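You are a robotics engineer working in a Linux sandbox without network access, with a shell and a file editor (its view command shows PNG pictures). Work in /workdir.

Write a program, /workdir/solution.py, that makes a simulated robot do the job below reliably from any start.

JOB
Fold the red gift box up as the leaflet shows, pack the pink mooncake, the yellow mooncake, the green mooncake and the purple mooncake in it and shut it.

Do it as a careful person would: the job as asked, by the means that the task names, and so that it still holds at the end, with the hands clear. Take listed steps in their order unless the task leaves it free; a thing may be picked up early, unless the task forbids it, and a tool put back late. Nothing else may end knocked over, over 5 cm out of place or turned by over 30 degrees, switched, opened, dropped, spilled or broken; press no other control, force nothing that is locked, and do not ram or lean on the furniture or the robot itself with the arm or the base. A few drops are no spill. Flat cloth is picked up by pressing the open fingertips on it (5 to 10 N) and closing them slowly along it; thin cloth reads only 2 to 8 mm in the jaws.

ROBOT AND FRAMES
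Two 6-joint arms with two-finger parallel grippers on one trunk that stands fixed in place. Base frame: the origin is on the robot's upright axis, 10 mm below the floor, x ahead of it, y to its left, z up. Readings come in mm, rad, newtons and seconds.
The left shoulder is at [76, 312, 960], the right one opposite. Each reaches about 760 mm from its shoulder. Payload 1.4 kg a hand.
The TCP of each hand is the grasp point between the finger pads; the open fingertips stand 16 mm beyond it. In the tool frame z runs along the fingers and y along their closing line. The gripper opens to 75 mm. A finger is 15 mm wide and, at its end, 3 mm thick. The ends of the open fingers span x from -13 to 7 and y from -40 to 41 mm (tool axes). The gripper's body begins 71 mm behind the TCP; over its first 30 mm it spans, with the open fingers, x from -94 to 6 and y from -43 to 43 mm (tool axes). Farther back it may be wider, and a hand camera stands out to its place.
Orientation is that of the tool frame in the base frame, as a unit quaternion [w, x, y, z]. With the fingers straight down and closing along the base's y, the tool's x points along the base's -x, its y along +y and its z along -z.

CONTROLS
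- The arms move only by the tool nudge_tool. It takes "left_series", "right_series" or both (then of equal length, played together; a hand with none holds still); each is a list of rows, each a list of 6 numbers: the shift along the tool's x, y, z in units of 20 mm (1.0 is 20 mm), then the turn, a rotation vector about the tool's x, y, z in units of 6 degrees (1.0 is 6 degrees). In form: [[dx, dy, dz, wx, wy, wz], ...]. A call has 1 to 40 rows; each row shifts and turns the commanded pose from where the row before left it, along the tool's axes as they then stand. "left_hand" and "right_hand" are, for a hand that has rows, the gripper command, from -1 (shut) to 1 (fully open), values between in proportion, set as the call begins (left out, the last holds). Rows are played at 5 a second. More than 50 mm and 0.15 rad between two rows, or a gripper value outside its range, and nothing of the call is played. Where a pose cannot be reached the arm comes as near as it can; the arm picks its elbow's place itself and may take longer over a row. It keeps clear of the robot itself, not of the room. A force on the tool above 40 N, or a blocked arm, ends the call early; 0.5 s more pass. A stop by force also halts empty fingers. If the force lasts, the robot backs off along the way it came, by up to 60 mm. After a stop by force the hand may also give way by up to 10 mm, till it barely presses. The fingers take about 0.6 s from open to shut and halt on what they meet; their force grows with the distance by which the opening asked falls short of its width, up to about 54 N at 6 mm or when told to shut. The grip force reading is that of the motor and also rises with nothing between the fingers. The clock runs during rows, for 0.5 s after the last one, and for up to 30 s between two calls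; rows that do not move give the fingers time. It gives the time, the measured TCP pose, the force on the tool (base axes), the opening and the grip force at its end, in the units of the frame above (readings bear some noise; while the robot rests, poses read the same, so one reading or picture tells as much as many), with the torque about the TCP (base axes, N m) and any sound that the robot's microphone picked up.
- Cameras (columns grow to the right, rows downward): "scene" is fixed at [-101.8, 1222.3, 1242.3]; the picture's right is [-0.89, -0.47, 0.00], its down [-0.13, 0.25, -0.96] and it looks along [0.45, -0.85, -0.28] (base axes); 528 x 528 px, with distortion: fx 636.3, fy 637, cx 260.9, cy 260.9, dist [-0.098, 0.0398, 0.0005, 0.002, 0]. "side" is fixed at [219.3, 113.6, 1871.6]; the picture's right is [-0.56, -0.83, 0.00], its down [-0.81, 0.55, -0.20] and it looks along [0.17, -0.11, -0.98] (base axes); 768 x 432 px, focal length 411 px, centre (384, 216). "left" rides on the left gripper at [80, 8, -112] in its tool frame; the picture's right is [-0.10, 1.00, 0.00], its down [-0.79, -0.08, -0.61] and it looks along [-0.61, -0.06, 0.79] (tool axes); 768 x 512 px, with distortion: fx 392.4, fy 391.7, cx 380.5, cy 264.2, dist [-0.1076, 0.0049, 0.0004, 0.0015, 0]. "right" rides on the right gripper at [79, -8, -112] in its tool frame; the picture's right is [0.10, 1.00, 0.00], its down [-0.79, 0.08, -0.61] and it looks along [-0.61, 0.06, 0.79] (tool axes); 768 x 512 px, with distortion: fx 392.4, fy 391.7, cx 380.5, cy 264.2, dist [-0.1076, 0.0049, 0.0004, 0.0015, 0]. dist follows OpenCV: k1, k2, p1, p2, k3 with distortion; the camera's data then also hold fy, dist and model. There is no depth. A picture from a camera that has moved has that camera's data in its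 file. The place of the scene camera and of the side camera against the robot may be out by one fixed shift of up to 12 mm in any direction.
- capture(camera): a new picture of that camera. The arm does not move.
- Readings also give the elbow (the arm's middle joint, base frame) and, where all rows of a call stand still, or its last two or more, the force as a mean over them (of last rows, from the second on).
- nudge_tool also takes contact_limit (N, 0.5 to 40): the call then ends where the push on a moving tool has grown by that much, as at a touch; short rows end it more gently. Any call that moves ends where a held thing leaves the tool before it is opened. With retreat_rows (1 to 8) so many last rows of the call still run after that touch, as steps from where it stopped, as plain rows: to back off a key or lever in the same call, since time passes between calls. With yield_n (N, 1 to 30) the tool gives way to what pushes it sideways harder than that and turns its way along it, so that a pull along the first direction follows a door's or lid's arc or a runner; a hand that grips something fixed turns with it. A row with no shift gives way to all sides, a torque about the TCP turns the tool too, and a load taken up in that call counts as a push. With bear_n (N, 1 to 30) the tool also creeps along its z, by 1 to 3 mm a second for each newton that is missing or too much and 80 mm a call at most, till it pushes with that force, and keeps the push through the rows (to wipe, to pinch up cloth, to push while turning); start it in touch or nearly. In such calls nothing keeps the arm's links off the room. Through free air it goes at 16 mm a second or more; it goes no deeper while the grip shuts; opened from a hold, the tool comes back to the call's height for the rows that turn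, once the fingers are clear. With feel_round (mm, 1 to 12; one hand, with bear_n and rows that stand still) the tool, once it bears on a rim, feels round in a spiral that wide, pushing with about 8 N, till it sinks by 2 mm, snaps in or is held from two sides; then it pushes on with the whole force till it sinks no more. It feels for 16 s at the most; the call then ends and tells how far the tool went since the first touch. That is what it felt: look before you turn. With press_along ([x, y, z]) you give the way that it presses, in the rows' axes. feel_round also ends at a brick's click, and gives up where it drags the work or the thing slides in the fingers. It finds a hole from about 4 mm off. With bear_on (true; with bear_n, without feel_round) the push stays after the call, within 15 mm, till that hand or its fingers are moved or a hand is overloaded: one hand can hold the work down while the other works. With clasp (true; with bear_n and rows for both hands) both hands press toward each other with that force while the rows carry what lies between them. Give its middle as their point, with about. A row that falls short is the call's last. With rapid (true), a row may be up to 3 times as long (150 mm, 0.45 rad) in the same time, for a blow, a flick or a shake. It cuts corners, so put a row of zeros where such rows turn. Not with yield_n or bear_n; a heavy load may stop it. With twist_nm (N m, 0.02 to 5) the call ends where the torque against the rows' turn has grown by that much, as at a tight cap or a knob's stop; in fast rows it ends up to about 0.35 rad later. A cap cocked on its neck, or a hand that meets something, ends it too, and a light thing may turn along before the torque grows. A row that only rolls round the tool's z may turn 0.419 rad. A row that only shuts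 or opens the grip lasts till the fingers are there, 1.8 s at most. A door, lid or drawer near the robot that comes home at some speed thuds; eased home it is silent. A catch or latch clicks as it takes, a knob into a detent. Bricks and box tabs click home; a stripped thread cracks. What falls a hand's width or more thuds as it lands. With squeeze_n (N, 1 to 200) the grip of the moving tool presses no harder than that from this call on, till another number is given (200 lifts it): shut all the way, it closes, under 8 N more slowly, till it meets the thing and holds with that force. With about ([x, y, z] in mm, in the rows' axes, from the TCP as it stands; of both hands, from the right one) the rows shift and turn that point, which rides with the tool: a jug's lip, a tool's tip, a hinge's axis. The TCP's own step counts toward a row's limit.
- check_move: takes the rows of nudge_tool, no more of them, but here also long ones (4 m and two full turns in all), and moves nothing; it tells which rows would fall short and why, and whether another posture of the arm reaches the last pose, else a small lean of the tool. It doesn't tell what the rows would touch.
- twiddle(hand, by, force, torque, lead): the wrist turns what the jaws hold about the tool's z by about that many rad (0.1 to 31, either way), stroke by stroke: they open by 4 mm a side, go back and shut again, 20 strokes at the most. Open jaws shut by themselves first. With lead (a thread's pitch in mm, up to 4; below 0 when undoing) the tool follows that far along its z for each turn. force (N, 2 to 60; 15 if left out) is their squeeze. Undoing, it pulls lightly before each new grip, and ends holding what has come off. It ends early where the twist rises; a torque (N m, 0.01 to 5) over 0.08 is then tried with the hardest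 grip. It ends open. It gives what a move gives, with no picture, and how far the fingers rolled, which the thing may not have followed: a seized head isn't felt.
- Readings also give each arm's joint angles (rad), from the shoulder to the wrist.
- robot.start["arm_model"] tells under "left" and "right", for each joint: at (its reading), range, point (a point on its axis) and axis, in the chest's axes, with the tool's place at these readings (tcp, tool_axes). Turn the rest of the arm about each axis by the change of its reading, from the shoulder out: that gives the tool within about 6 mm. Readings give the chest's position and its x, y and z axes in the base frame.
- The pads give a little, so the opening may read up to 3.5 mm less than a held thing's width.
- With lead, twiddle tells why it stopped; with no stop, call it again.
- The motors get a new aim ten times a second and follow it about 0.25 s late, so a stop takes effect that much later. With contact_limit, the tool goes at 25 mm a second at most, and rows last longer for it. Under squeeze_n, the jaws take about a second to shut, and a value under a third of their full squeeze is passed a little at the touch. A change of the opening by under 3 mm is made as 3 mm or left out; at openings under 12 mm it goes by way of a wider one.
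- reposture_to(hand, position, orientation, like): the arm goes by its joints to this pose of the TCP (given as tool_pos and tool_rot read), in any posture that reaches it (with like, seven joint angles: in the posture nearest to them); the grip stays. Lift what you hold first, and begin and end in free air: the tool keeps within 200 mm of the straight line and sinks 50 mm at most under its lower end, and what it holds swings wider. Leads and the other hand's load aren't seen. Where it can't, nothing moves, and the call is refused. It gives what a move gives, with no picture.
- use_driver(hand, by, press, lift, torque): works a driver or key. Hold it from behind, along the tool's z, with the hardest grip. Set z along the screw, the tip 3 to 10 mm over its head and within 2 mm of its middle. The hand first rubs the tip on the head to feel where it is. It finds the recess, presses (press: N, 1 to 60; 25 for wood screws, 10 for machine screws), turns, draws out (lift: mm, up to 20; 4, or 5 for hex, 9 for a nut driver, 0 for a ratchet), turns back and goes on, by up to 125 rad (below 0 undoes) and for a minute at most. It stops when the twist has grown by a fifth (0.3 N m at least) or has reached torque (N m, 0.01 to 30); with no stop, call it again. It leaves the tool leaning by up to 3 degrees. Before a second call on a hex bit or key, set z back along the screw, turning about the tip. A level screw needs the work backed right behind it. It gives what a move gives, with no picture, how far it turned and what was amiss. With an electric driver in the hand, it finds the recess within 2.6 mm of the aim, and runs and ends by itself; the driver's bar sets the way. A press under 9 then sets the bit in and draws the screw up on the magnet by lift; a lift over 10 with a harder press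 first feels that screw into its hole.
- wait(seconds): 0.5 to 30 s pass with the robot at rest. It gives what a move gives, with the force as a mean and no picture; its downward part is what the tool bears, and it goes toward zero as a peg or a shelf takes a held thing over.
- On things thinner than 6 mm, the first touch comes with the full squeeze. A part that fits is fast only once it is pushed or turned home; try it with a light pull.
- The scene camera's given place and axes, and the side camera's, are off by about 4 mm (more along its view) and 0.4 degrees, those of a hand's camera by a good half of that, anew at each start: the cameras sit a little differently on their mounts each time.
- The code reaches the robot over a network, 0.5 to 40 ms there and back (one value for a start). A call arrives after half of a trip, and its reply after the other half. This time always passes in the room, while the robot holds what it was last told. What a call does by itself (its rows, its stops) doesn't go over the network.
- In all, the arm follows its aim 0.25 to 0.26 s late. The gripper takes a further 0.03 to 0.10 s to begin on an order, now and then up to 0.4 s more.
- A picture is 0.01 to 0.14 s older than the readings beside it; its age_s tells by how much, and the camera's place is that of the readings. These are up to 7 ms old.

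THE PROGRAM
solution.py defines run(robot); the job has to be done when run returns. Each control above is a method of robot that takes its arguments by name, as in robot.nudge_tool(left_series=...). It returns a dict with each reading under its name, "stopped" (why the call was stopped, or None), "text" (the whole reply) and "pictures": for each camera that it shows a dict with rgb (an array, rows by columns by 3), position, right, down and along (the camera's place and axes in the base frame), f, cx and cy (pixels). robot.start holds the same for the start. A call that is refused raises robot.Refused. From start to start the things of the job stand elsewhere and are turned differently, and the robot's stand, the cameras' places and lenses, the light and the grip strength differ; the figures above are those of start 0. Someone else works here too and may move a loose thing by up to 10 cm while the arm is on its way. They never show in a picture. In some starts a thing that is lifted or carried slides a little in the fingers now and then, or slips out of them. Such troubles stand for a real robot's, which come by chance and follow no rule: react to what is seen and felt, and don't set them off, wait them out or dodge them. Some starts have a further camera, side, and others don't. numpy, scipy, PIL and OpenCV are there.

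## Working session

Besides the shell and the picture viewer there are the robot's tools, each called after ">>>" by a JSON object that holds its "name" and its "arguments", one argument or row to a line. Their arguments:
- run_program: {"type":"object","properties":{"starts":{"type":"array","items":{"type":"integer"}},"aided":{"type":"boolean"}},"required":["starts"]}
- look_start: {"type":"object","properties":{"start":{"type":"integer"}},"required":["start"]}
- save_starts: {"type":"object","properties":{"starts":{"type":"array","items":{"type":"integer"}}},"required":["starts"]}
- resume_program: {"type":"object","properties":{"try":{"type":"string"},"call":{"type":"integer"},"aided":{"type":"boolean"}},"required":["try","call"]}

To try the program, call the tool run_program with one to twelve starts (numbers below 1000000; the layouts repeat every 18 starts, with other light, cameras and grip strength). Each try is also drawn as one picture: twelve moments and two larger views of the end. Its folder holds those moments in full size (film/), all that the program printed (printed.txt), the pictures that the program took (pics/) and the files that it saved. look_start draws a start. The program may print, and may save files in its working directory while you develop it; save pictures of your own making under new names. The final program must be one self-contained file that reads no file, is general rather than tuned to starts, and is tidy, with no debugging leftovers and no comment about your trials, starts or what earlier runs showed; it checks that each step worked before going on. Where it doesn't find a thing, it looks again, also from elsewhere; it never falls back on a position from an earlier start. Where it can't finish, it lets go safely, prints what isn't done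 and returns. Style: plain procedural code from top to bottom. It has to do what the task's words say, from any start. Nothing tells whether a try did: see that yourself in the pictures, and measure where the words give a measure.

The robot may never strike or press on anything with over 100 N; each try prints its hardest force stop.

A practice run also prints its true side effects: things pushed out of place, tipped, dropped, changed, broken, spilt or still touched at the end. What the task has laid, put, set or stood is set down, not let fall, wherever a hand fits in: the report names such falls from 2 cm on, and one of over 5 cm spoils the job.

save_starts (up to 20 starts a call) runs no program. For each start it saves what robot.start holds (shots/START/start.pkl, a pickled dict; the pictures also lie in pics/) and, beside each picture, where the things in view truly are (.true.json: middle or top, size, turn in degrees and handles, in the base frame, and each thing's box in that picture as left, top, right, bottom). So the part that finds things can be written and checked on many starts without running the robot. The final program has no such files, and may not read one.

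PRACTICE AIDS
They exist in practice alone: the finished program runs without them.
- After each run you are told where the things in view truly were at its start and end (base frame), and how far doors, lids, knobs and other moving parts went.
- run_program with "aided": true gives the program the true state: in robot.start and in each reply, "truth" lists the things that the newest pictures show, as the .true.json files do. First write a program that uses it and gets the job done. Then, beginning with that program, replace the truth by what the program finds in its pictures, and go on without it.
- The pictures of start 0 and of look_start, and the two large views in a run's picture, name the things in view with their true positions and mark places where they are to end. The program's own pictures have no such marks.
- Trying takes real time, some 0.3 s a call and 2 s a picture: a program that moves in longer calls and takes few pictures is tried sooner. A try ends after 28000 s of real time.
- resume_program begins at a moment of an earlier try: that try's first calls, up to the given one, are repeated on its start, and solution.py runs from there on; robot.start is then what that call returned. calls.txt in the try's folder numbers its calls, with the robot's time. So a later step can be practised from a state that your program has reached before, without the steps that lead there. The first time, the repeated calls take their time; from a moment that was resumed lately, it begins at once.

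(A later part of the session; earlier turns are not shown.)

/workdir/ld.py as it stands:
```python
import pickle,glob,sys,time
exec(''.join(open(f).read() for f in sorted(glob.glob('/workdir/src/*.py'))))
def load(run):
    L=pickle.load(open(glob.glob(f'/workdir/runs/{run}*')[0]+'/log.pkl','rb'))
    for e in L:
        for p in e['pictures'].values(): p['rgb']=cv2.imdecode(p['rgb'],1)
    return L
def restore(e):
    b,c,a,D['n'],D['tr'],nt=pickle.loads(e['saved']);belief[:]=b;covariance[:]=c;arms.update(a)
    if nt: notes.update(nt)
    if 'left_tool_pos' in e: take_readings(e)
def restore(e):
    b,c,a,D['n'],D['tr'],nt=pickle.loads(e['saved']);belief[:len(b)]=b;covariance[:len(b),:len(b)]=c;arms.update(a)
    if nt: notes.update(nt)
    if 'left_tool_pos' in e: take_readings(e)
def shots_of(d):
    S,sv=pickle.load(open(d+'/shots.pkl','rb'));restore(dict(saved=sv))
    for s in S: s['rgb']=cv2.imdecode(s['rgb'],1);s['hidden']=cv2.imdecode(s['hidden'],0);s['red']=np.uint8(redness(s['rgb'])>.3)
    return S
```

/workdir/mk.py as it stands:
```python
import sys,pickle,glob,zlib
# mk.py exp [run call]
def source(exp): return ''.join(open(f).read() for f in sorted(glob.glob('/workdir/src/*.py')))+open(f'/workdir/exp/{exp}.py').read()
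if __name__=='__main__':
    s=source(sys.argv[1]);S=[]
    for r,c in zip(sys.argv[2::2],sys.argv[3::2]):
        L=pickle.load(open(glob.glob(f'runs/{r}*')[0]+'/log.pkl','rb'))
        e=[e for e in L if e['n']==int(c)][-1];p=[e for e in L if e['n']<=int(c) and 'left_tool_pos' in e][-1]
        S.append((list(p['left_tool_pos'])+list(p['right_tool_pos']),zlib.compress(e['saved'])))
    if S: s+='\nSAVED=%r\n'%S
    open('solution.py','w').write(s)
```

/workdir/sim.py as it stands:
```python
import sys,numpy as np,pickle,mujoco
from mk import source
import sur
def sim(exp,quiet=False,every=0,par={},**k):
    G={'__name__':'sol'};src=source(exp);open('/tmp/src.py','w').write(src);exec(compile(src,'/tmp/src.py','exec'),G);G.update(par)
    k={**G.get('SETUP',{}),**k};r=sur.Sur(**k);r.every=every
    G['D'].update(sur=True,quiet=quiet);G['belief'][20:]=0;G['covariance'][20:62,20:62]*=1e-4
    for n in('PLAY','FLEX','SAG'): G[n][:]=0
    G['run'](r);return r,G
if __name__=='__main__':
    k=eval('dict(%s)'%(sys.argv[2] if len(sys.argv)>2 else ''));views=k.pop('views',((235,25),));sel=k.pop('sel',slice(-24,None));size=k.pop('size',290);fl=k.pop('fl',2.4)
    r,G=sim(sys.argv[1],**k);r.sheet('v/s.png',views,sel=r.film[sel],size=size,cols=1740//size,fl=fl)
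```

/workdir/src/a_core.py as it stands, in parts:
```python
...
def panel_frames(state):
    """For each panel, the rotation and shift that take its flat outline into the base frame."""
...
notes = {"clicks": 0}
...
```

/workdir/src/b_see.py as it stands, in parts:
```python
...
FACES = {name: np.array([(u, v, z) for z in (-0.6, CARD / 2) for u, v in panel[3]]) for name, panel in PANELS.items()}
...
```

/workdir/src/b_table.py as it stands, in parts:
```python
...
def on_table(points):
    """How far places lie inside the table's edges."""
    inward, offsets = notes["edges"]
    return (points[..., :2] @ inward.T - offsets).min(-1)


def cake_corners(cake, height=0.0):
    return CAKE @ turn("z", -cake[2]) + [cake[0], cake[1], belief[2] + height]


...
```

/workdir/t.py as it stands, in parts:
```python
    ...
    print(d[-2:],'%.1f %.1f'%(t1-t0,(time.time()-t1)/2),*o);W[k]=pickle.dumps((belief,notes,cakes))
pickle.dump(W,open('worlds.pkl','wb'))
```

```bash
cd /workdir && python3 -c "
import pickle
T=pickle.load(open('truth18.pkl','rb'))
print(type(T)); 
k=list(T)[0] if isinstance(T,dict) else 0
print(T[k])
"; head -c 1500 sur.py; wc -l sur.py sim.py; cat m.py tl.py
```

```text
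<class 'dict'>
{'red gift box': {'name': 'red gift box', 'centre': [467.0, 12.0, 751.0], 'size': [176.0, 128.0, 3.0], 'yaw': -39.0, 'tilt': 0, 'foot_top_z': [750.0, 753.0], 'box': [30, 224, 128, 345]}, 'pink mooncake': {'name': 'pink mooncake', 'centre': [532.0, -319.0, 762.0], 'size': [48.0, 48.0, 24.0], 'yaw': -118.0, 'tilt': 0, 'foot_top_z': [750.0, 774.0], 'box': [-49, 314, -27, 348]}, 'red gift box inside': {'name': 'red gift box inside', 'top': [469.0, 15.0, 753.0], 'size': [132.0, 101.0], 'yaw': -39.0}, 'yellow mooncake': {'name': 'yellow mooncake', 'centre': [694.0, -177.0, 762.0], 'size': [48.0, 48.0, 24.0], 'yaw': 18.0, 'tilt': 0, 'foot_top_z': [750.0, 774.0], 'box': [38, 375, 80, 407]}, 'green mooncake': {'name': 'green mooncake', 'centre': [547.0, 448.0, 762.0], 'size': [48.0, 48.0, 24.0], 'yaw': 84.0, 'tilt': 0, 'foot_top_z': [750.0, 774.0], 'box': [370, 307, 409, 347]}, 'purple mooncake': {'name': 'purple mooncake', 'centre': [439.0, 315.0, 762.0], 'size': [48.0, 48.0, 24.0], 'yaw': 92.0, 'tilt': 0, 'foot_top_z': [750.0, 774.0], 'box': [239, 247, 294, 288]}, 'red gift box left inner wall': {'name': 'red gift box left inner wall', 'centre': [326.0, 127.0, 751.0], 'handles': [[310.0, 140.0, 751.0]], 'moves': 'turns', 'axis': [0.64, 0.77, 0.0], 'pivot': [348.0, 109.0, 751.0], 'now': 0.0, 'shut_open': [90.0, 0.0], 'box': [37, 142, 144, 238]}, 'red gift box left lid wing': {'name': 'red gift box left lid wing', 'centre': [509.0, 218.0, 751.0], 'handles': [[503.0, 241.0, 751.0]], 'moves': 'turns', 'axis': [0.64, 0.77, 0.0], 'pivot': [523.0, 202.0, 751.0], 'now': 0.0, 'shut_open': [90.0, 0.0], 'box': [168, 290, 208, 308]}, 'red gift box left back ear': {'name': 'red gift box left back ear', 'centre': [437.0, 155.0, 751.0], 'handles': [[417.0, 166.0, 751.0]], 'moves':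 'turns', 'axis': [0.64, 0.77, 0.0], 'pivot': [461.0, 138.0, 751.0], 'now': 0.0, 'shut_open': [90.0, 0.0], 'box': [128, 244, 171, 293]}}
"""Local stand-in for the robot, built from measured figures; only for roughing out motions."""
import numpy as np, mujoco, cv2
from scipy.spatial import ConvexHull
from scipy.spatial.transform import Rotation as Rot
import lib1 as K
H=('left','right')
def panels():
    P={'base':(None,None,None,[(-88,-64),(88,-64),(88,64),(-88,64)],0)}
    P['front wall']=('base',(0,-64),(0,-1),[(-86,-64),(86,-64),(86,-122.7),(-86,-122.7)],172)
    P['back wall']=('base',(0,64),(0,1),[(-86,64),(86,64),(86,122.7),(-86,122.7)],172)
    P['lid']=('back wall',(0,122.7),(0,1),[(-78,122.7),(78,122.7),(78,246.3),(-78,246.3)],156)
    P['tuck flap']=('lid',(0,246.3),(0,1),[(s*u,v) for s in(1,-1) for u,v in[(73,246.3),(73,280),(70,290),(62,297.5),(52,300.3)]],146)
    for n,s in(('right ',1),('left ',-1)):
        m=lambda L,t=1:[(s*u,t*v) for u,v in L]
        P[n+'outer wall']=('base',(88.5*s,0),(s,0),m([(88.5,-64.5),(93,-66.3),(146.5,-66.3),(146.5,66.3),(93,66.3),(88.5,64.5)]),128)
        P[n+'wall top']=(n+'outer wall',(146.5*s,0),(s,0),m([(146.5,-61.8),(153,-61.8),(153,61.8),(146.5,61.8)]),124)
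        P[n+'inner wall']=(n+'wall top',(153*s,0),(s,0),m([(153,-61.6),(209.5,-58.7),(209.5,58.7),(153,61.6)]),124)
        for e,t in(('front',-1),('back',1)):
            P[n+e+' ear']=(e+' wall',(85.2*s,0),(s,0),m([(85.2,68.2),(141.5,68.2),(145.7,72.5),(145.7,104.6),(120.7,118.4),(85.2,120.7)],t),53)
        P[n+'lid wing']=('lid',(77.5*s,0),(s,0),m([(77.5,125),(87,127.3),(97,134),(107,144.6),(117,159  158 sur.py
   12 sim.py
  170 total
import sys,glob,cv2,numpy as np,os
# m.py [run] [filter] [cols] [height] [from] [to]
a=sys.argv[1:]+[None]*6
run=sorted(glob.glob('runs/*'))[-1] if a[0] in(None,'-') else sorted(glob.glob(f'runs/{a[0]}*'))[-1]
fs=[f for f in sorted(glob.glob(run+'/pics/*.png')) if '/000_' not in f and any(k in os.path.basename(f) for k in (a[1] or '_').split(','))]
fs=fs[int(a[4] or 0):int(a[5] or 999)]
H=int(a[3] or 400);W=int(H*1.3);C=int(a[2] or 3);ims=[]
for f in fs:
    im=cv2.imread(f);s=min(H/im.shape[0],W/im.shape[1]);im=cv2.resize(im,None,fx=s,fy=s,interpolation=cv2.INTER_AREA)
    o=np.zeros((H,W,3),np.uint8);o[:im.shape[0],:im.shape[1]]=im[:H,:W];cv2.putText(o,os.path.basename(f)[:-4],(3,15),0,.55,(0,255,255),2);ims.append(o)
while len(ims)%C: ims.append(ims[0]*0)
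cv2.imwrite('v/m.png',np.vstack([np.hstack(ims[i:i+C]) for i in range(0,len(ims),C)]));print(run,len(fs))
import sys,pickle,glob
# tl.py run from to names...
L=pickle.load(open(glob.glob(f'runs/{sys.argv[1]}*')[0]+'/log.pkl','rb'))
sh=lambda n:''.join(w[0] for w in n.replace('red gift box ','').split()).upper()
for e in L:
    if int(sys.argv[2])<=e['n']<=int(sys.argv[3]):
        T={sh(t['name']):t for t in e.get('truth') or []}
        print(e['n'],e.get('left_finger_gap'),e.get('left_gripper_force'),e.get('right_finger_gap'),e.get('right_gripper_force'),*[f"{k}={T[k].get('now',T[k].get('centre'))}" for k in sys.argv[4:] if k in T])
```

View /workdir/start0/pics/000_scene.png

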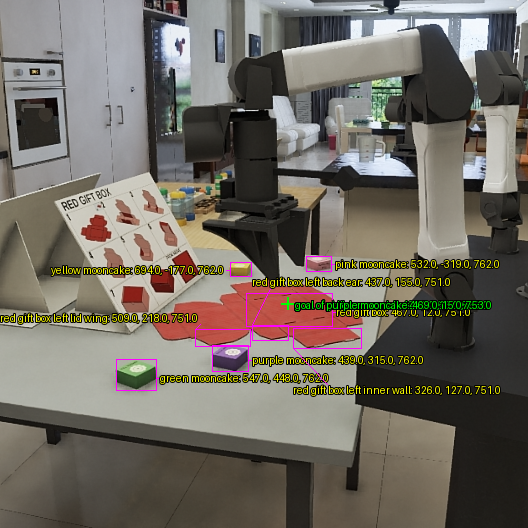

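```bash
cd /workdir && cat > lay.py <<'E'
from ld import *
T=pickle.load(open('truth18.pkl','rb'));W=pickle.load(open('worlds.pkl','rb'))
ims=[]
S=.33
def px(p): p=np.array(p,float)[...,:2];return np.int32(np.stack([(600-p[...,1])*S,(900-p[...,0])*S],-1))
for k in range(18):
    t=T[k];im=np.full((int(800*S),int(1200*S),3),255,np.uint8)
    if k in W:
        b,n,c=pickle.loads(W[k]);notes.update(n)
        for p in GRID[(on_table(GRID)<0)]: cv2.circle(im,tuple(map(int,px(p))),1,(200,200,200),-1)
        for p in GRID[(n['leaflet']>0)]: cv2.circle(im,tuple(map(int,px(p))),1,(200,160,100),-1)
    B=t['red gift box'];st=np.zeros(69);st[:4]=*B['centre'],B['yaw']
    for nme,(R,s) in panel_frames(st).items(): cv2.fillPoly(im,[px(FACES[nme][:len(FACES[nme])//2]@R.T+s)],(60,60,220) if nme!='floor' else (0,0,120))
    st[:4]=395,0,740,-90
    for nme,(R,s) in panel_frames(st).items(): cv2.polylines(im,[px(FACES[nme][:len(FACES[nme])//2]@R.T+s)],True,(0,0,0))
    o=[]
    for c,col in dict(pink=(180,100,255),yellow=(0,200,230),green=(0,170,0),purple=(170,0,130)).items():
        q=t[c+' mooncake'];cv2.fillConvexPoly(im,cv2.convexHull(px(cake_corners([*q['centre'][:2],q['yaw']]))),col);o.append('%s %.0f,%.0f/%.0f'%(c[:2],*q['centre'][:2],q['yaw']%90))
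    print(k,B['centre'],B['yaw'],*o)
    for s in(1,-1): cv2.circle(im,tuple(map(int,px([60,300*s]))),int(535*S),(120,120,120))
    cv2.putText(im,str(k),(5,20),0,.7,(0,0,0),2);cv2.rectangle(im,(0,0),(im.shape[1]-1,im.shape[0]-1),(0,0,0));ims.append(im)
ims+=[ims[0]*0]*2
cv2.imwrite('v/m.png',np.vstack([np.hstack(ims[i:i+4]) for i in range(0,20,4)]))
E
python3 lay.py
```

```text
0 [467.0, 12.0, 751.0] -39.0 pi 532,-319/62 ye 694,-177/18 gr 547,448/84 pu 439,315/2
1 [333.0, -282.0, 734.0] -99.0 pi 238,-540/10 ye 509,-553/31 gr 643,-143/82 pu 448,-28/26
2 [308.0, 19.0, 747.0] -83.0 pi 507,-232/76 ye 612,-121/33 gr 393,332/7 pu 520,343/41
3 [452.0, -99.0, 745.0] -93.0 pi 568,-367/34 ye 717,-295/82 gr 622,297/8 pu 649,83/89
4 [421.0, 64.0, 734.0] -78.0 pi 597,-219/38 ye 491,-309/44 gr 519,353/14 pu 690,253/15
5 [434.0, -126.0, 738.0] 14.0 pi 453,-355/34 ye 325,-306/86 gr 618,198/46 pu 615,21/83
6 [415.0, -82.0, 733.0] -81.0 pi 655,-297/23 ye 468,-390/42 gr 372,247/36 pu 613,218/13
7 [440.0, -61.0, 751.0] 112.0 pi 480,-344/83 ye 382,-325/8 gr 446,249/11 pu 399,321/28
8 [445.0, -82.0, 750.0] -70.0 pi 639,-233/35 ye 546,-392/51 gr 669,116/3 pu 622,226/79
9 [432.0, -23.0, 737.0] -123.0 pi 413,-262/67 ye 531,-316/25 gr 608,242/5 pu 535,265/7
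10 [369.0, -25.0, 749.0] -121.0 pi 447,-441/50 ye 213,-436/7 gr 454,228/2 pu 603,117/54
11 [423.0, 29.0, 745.0] 49.0 pi 402,-219/37 ye 518,-167/62 gr 263,449/63 pu 392,369/87
12 [325.0, -49.0, 751.0] -95.0 pi 542,-263/21 ye 437,-266/63 gr 521,348/88 pu 374,293/85
13 [436.0, -150.0, 733.0] -105.0 pi 391,-436/10 ye 538,-384/47 gr 672,8/6 pu 402,122/22
14 [362.0, -106.0, 737.0] -130.0 pi 478,-470/40 ye 574,-379/24 gr 573,190/16 pu 694,225/37
15 [399.0, -73.0, 732.0] -108.0 pi 511,-329/17 ye 417,-377/32 gr 412,222/59 pu 582,131/59
16 [463.0, 6.0, 748.0] -93.0 pi 563,-191/88 ye 578,-303/41 gr 577,230/66 pu 441,344/61
17 [437.0, -249.0, 749.0] 15.0 pi 225,-467/12 ye 454,-611/24 gr 553,-28/11 pu 574,69/53
```

View /workdir/v/m.png

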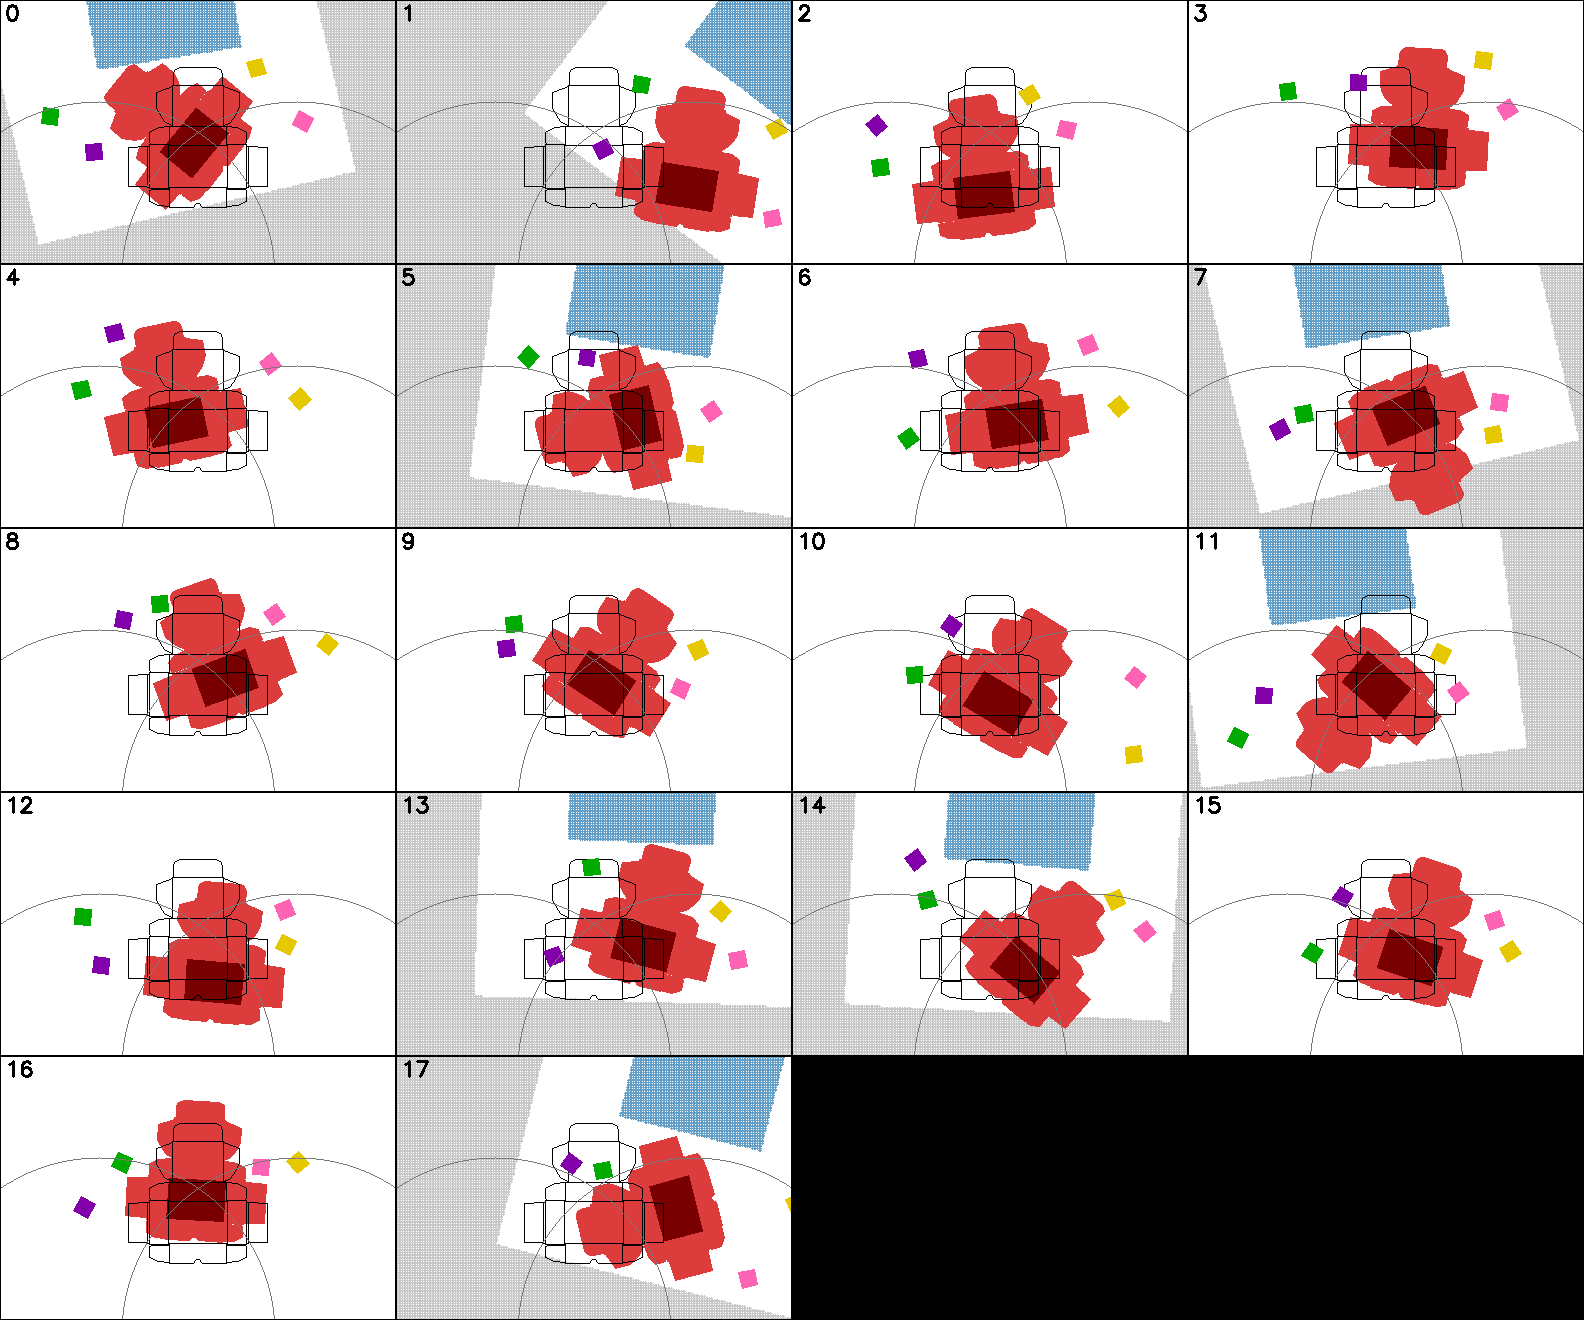

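```bash
cd /workdir && for r in 048 058 059 063 065 066 071 074 075; do echo "--- $r"; f=$(ls runs/${r}_start2/*.py 2>/dev/null | head -1); [ -n "$f" ] && sed -n '/^def main/,/^SAVED/p' $f | grep -v ^SAVED | cut -c1-220; done; ls runs/075_start2; cat sim.py; python3 dry.py "[(310,0,-90),(330,0,-90),(345,0,-90),(385,0,-90),(400,0,-90),(400,-50,-90)]" | grep -v 'L '
```

```text
--- 048
def main(robot):
    h='right';o='left'
    refresh();ear(robot,h,'back');ear(robot,h,'front');refresh()
    D['split']=('outer_wall',);outer_wall(robot,h);refresh()
    if angle(h+' outer wall')<30: return
    right_back_wall(robot,h);refresh()
    D['split']=('inner_wall',)
    inner_wall(robot,h);unclasp(robot,o);park(robot,HANDS);snap(robot,'side')

--- 058
def main(robot):
    h='right';o='left'
    refresh()
    p,R=aim_of(o);ax=turn('z',belief[3]);T=rot(ax[:,0]*np.radians(6));c=belief[:3]+ax@[0,-64,1]
    move(robot,{o:[(c+T@(p-c),T@R,-10*UP)]},rest=.4)
    for f in (0,5,10,15,20,25,30):
        try: go(robot,h,((84.5,24+.4*f,12+.3*f),(0,0,50+.15*f),-f*UP),speed=40,rest=.2)
        except Unfinished as e: say(e)
    snap(robot,*HANDS)
    try: go(robot,h,((85,20,18),(0,0,50)),rest=.4)
    except Unfinished as e: say(e)
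    grip(robot,h,40)
    go(robot,h,((86,0,80),(0,0,35)),rest=3)
    snap(robot,*HANDS)

--- 059
def main(robot):
    h='left';o='right'
    refresh();go(robot,'right',((150, -20, 130), (0, 20, 20)));unclasp(robot,h);park(robot,HANDS);refresh()
    clasp(robot,o);carry(robot,o,412,-5,-90);bear_down(robot,o);refresh()
    lean_lid_back(robot,h);refresh()
    ear(robot,h,'back');ear(robot,h,'front');refresh()
    outer_wall(robot,h);refresh()
    if angle(h+' outer wall')<30: return
    inner_wall(robot,h);unclasp(robot,o);park(robot,HANDS);snap(robot,'side','scene')

--- 063
def main(robot):
    hand='left';other='right'
    refresh()
    inner_wall(robot,hand)
    snap(robot,'right')
    unclasp(robot,other);park(robot,HANDS);snap(robot,'side','scene')

--- 065
def main(robot):
    refresh()
    for c,h,u,v,tilt in (('yellow','right',30,-24,26),('green','left',30,31,35),('purple','left',30,-24,22)):
        t=D['tr'][c+' mooncake'];x,y=t['centre'][:2]+D['off'][:2]
        yaw=max([t['yaw']+90*q for q in range(4)],key=lambda a:joints_for(h,*over(x,y,a,tilt,0))[1]-abs(wrap(a))/300)
        via=((250,40,120),(20,0,30));go(robot,h,via,((230,150,120),(20,0,30)));take_cake(robot,h,x,y,yaw,tilt);go(robot,h,((230,150,120),(20,0,30)),via);pack_cake(robot,h,u,v,tilt)
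        if c in('yellow','purple'): park(robot,[h])
    snap(robot,'side')

--- 066
def main(robot):
    refresh()
    for h in HANDS:
        o=OTHER[h]
        clasp(robot,o);bear_down(robot,o);refresh()
        lid_wing(robot,h);refresh()
        if h=='right': tuck_flap(robot,h)
        unclasp(robot,o);go(robot,o,((220,-30,150),(60,35,10)));refresh()
    park(robot,HANDS)
    snap(robot,'side','scene')

--- 071
def main(robot):
    refresh(); D['split']=['shut_lid']
    for h in HANDS:
        o=OTHER[h]
        clasp(robot,o);bear_down(robot,o);refresh()
        set_wing(robot,h,23);refresh()
        unclasp(robot,o);go(robot,o,((220,-30,150),(60,35,10)));refresh()
    shut_lid(robot,'right')
    robot.wait(seconds=20)
    snap(robot,'right','scene')

--- 074
def main(robot):
    refresh(); D['split']=['shut_lid']
    shut_lid(robot,'right')
    robot.wait(seconds=20)
    snap(robot,'right','scene')

--- 075
def main(robot):
    refresh(); D['split']=['front_wall']
    drag(robot,345,0,-90)
    park(robot,['left'])
    back_wall(robot,'right')
    go(robot,'left',((260,-60,220),(40,30,15)))
    refresh()
    front_wall(robot,'left')
    carry(robot,'left',400,0,-90)
    unclasp(robot,'left')
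    robot.wait(seconds=5)
    snap(robot,'scene')

calls.txt
film
film.png
log.pkl
out.txt
pics
printed.txt
solution.py
import sys,numpy as np,pickle,mujoco
from mk import source
import sur
def sim(exp,quiet=False,every=0,par={},**k):
    G={'__name__':'sol'};src=source(exp);open('/tmp/src.py','w').write(src);exec(compile(src,'/tmp/src.py','exec'),G);G.update(par)
    k={**G.get('SETUP',{}),**k};r=sur.Sur(**k);r.every=every
    G['D'].update(sur=True,quiet=quiet);G['belief'][20:]=0;G['covariance'][20:62,20:62]*=1e-4
    for n in('PLAY','FLEX','SAG'): G[n][:]=0
    G['run'](r);return r,G
if __name__=='__main__':
    k=eval('dict(%s)'%(sys.argv[2] if len(sys.argv)>2 else ''));views=k.pop('views',((235,25),));sel=k.pop('sel',slice(-24,None));size=k.pop('size',290);fl=k.pop('fl',2.4)
    r,G=sim(sys.argv[1],**k);r.sheet('v/s.png',views,sel=r.film[sel],size=size,cols=1740//size,fl=fl)
            (310,0,-90)    (330,0,-90)    (345,0,-90)    (385,0,-90)    (400,0,-90)  (400,-50,-90)
curlR     0.63[ 4]       0.49[ 4]       0.38[ 4]       0.08[ 4]      -0.03[ 4]       0.27[ 4]     
forkR     0.34[41]       0.37[35]       0.37[35]       0.31[ 0]       0.16[ 0]      -0.03[ 0]     
frontR    0.28[19]  -16  0.30[18]    3  0.32[18]       0.38[17]       0.34[39]       0.26[14]     
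setbR     0.35[48]    5  0.35[48]       0.29[ 2]      -0.10[ 2]      -0.24[ 2]      -0.45[ 2]     
claspR    0.55[ 4]       0.62[ 4]       0.67[ 4]       0.82[ 3]       0.87[ 3]       0.78[ 3]     
earR     -0.06[50]  -46  0.04[50]  -26  0.11[50]  -11  0.25[30]       0.12[30]      -0.23[30]     
outerR    0.27[25]  -12  0.35[25]    2  0.37[ 7]    8  0.37[ 7]       0.37[ 7]       0.15[ 0]     
nudgeR    0.39[ 2]       0.39[ 2]       0.39[ 2]       0.29[ 0]       0.25[ 0]       0.00[ 0]     
innerR    0.15[ 6]  -19  0.23[ 6]    0  0.30[ 6]    6  0.46[ 6]       0.52[ 6]       0.52[ 1]     
packR     0.61[ 0]  -27  0.65[ 0]   -9  0.69[ 0]    4  0.80[ 0]       0.84[ 0]       0.72[ 0]     
wingR     0.19[38]  -12  0.19[38]    7  0.19[38]       0.19[38]       0.19[38]       0.02[38]     
tuckR     0.08[16]       0.13[16]       0.17[16]       0.27[16]       0.31[16]       0.30[ 2]     
shutR     0.47[59]       0.49[59]       0.48[ 0]       0.35[ 0]       0.29[ 0]       0.26[61]     
```

```bash
cd /workdir && ./o 075 | sed -E 's/[GPY]M=[^ ]* //g' | cut -c1-150 | tail -62
```

```text
== runs/075_start2
40 drag l(108 7 16)e(1 -2 -2)F(0 1 2) r(108 -7 16)e(1 -3 -2)F(1 0 1) RGB=308,19,747/-83  
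41 drag l(108 7 2)e(2 -3 0)F(-1 1 4) r(108 -7 2)e(1 -3 -1)F(-2 3 3)   
42 drag l(78 55 2)e(7 -14 -1)F(5 -6 15) r(134 14 2)e(2 -1 -1)F(-2 -4 12) RGB=336,-1,747/-86  
43 drag l(78 55 122)e(-4 8 1)F(0 0 -1) r(134 14 122)e(-2 9 2)F(0 0 0)   
rake 35
45 curl r(98 195 14)e(0 2 1)F(1 0 1)g67.8/0   
46 curl r(98 194 -1)e(1 1 3)F(0 0 1)g67.8/0   
47 curl r(99 195 1)e(2 -11 -11)F(-3 3 14)g67.6/0   
48 curl r(99 195 1)e(-1 -7 -8)F(-1 1 17)g67.6/0   
49 curl r(99 195 1)e(-1 -8 -8)F(1 1 17)g60.2/9   
50 curl r(95 195 4)e(1 -8 -9)F(4 -1 20)g60.2/10 RLW=4  
51 curl r(94 195 8)e(0 -8 -10)F(5 -1 21)g60.0/7 RLW=12  
52 curl r(93 195 12)e(-1 -7 -10)F(3 -2 20)g58.8/10 RLW=22  
53 curl r(91 195 15)e(-1 -6 -11)F(5 0 21)g58.0/6 RLW=29  
54 curl r(89 195 18)e(-2 -5 -11)F(4 0 20)g55.4/7 RLW=37  
55 curl r(86 195 20)e(5 -5 -14)F(6 1 20)g44.2/12   
56 curl r(86 195 20)e(8 -3 -9)F(1 1 8)g49.6/0 RLW=17  
57 let_go r(119 191 61)e(-2 2 0)F(-1 3 -1)g50.2/0   
58 back_wa r(145 190 85)e(1 -1 -5)F(-2 -4 2)   
59 hold l(45 -25 15)e(2 -3 -2)F(1 -1 1)   
60 hold l(45 -25 1)e(-1 0 2)F(1 -1 7)   
61 hold l(44 -25 3)e(4 -7 -7)F(-4 2 18)   
62 back_wa r(135 190 49)e(-1 1 3)F(0 0 1)   
63 back_wa r(65 190 38)e(4 -1 -8)F(1 3 -2) BW=2 RLW=20  
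66 back_wa r(77 6 131)e(0 -7 -3)F(1 4 -1) BW=101 L=6  
69 back_wa r(69 122 124)e(-1 2 -2)F(0 -2 -1) BW=52 L=2 RLW=19  
70 back_wa r(149 106 144)e(-1 5 1)F(-1 -4 0) BW=43  
71 let_go l(129 -33 55)e(-2 5 3)F(-1 1 -1)   
72 main l(260 -60 220)e(0 2 -3)F(-1 -3 -1)   
73 move r(150 60 150)e(-5 -4 0)F(0 2 0)   
74 move r(20 117 85)e(-1 -2 0)F(2 -2 0)   
75 move r(20 133 68)e(-2 -2 2)F(2 -4 0)   
76 move r(20 141 58)e(-2 -3 1)F(1 -2 0) BW=39 RGB=337,-2,750/-86t2  
77 move r(20 149 46)e(-2 -2 1)F(1 -3 1) RGB=339,-2,759/-86t10  
78 move r(20 154 34)e(-2 -3 1)F(1 -3 1) RGB=341,-1,767/-86t18  
79 move r(20 158 20)e(-2 -3 1)F(1 -4 1) RGB=345,-1,777/-86t27  
80 move r(20 160 7)e(-1 -4 0)F(2 -2 2) RGB=354,-1,789/-86t40  
81 move l(150 -80 230)e(1 -8 0)F(-1 1 1)g59.8/0   
82 move l(53 -98 146)e(2 -1 -5)F(1 1 2)g59.8/0   
85 front_w l(35 -54 105)e(6 -2 -7)F(2 -2 0)g59.8/0   
86 grip l (0, 40, 1.4) (33 -55 104) g2.4/52  
87 move r(30 155 30)e(-3 -1 -7)F(-2 2 -1)   
88 move r(200 130 110)e(1 1 -3)F(0 -2 -2)   
89 move r(260 60 200)e(-1 3 0)F(0 0 -1)   
90 move l(35 -62 94)e(-5 8 12)F(1 0 -1)g2.4/52 FW=8  
91 move l(35 -67 80)e(-8 13 15)F(0 -1 2)g2.4/52 FW=24 RGB=356,-4,784/-85t33  
92 move l(35 -69 65)e(-7 12 10)F(0 -1 1)g2.4/52 FW=45 RGB=353,-4,772/-85t22  
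93 move l(35 -68 48)e(-7 10 6)F(2 -2 1)g2.4/52 FW=66 RGB=349,-4,760/-86t11  
94 move l(35 -64 30)e(-6 11 5)F(1 -1 1)g2.4/52 FW=84 RGB=350,-4,749/-87t2  
96 move l(35 -53 27)e(-6 11 0)F(-1 -1 5)g2.4/52 FW=106  
97 move l(35 -43 21)e(-3 9 -2)F(0 -1 5)g2.4/52 FW=127 RGB=348,-1,747/-87  
98 move l(35 -53 27)e(3 -8 -1)F(0 1 1)g2.4/52 FW=112 RGB=329,3,748/-87t1  
99 move l(35 -64 30)e(2 -8 0)F(0 1 1)g2.4/52 FW=92  
100 carry l(33 2 30)e(-3 2 1)F(1 -2 1)g2.4/52 BW=37 FW=89 RGB=403,-4,748/-91t1  
101 unclasp l(33 -62 33)e(1 1 -2)F(0 0 -2)g2.4/51   
102 unclasp l(33 -62 33)e(0 1 -1)F(1 0 -2)g45.2/0 FW=71  
103 unclasp l(93 -77 131)e(-2 6 2)F(0 2 2)g45.2/0   
END t=0 BW=37 FW=71 RGB=403,-5,747/-91 RLW=18 YM=615,-111,758/-146
```

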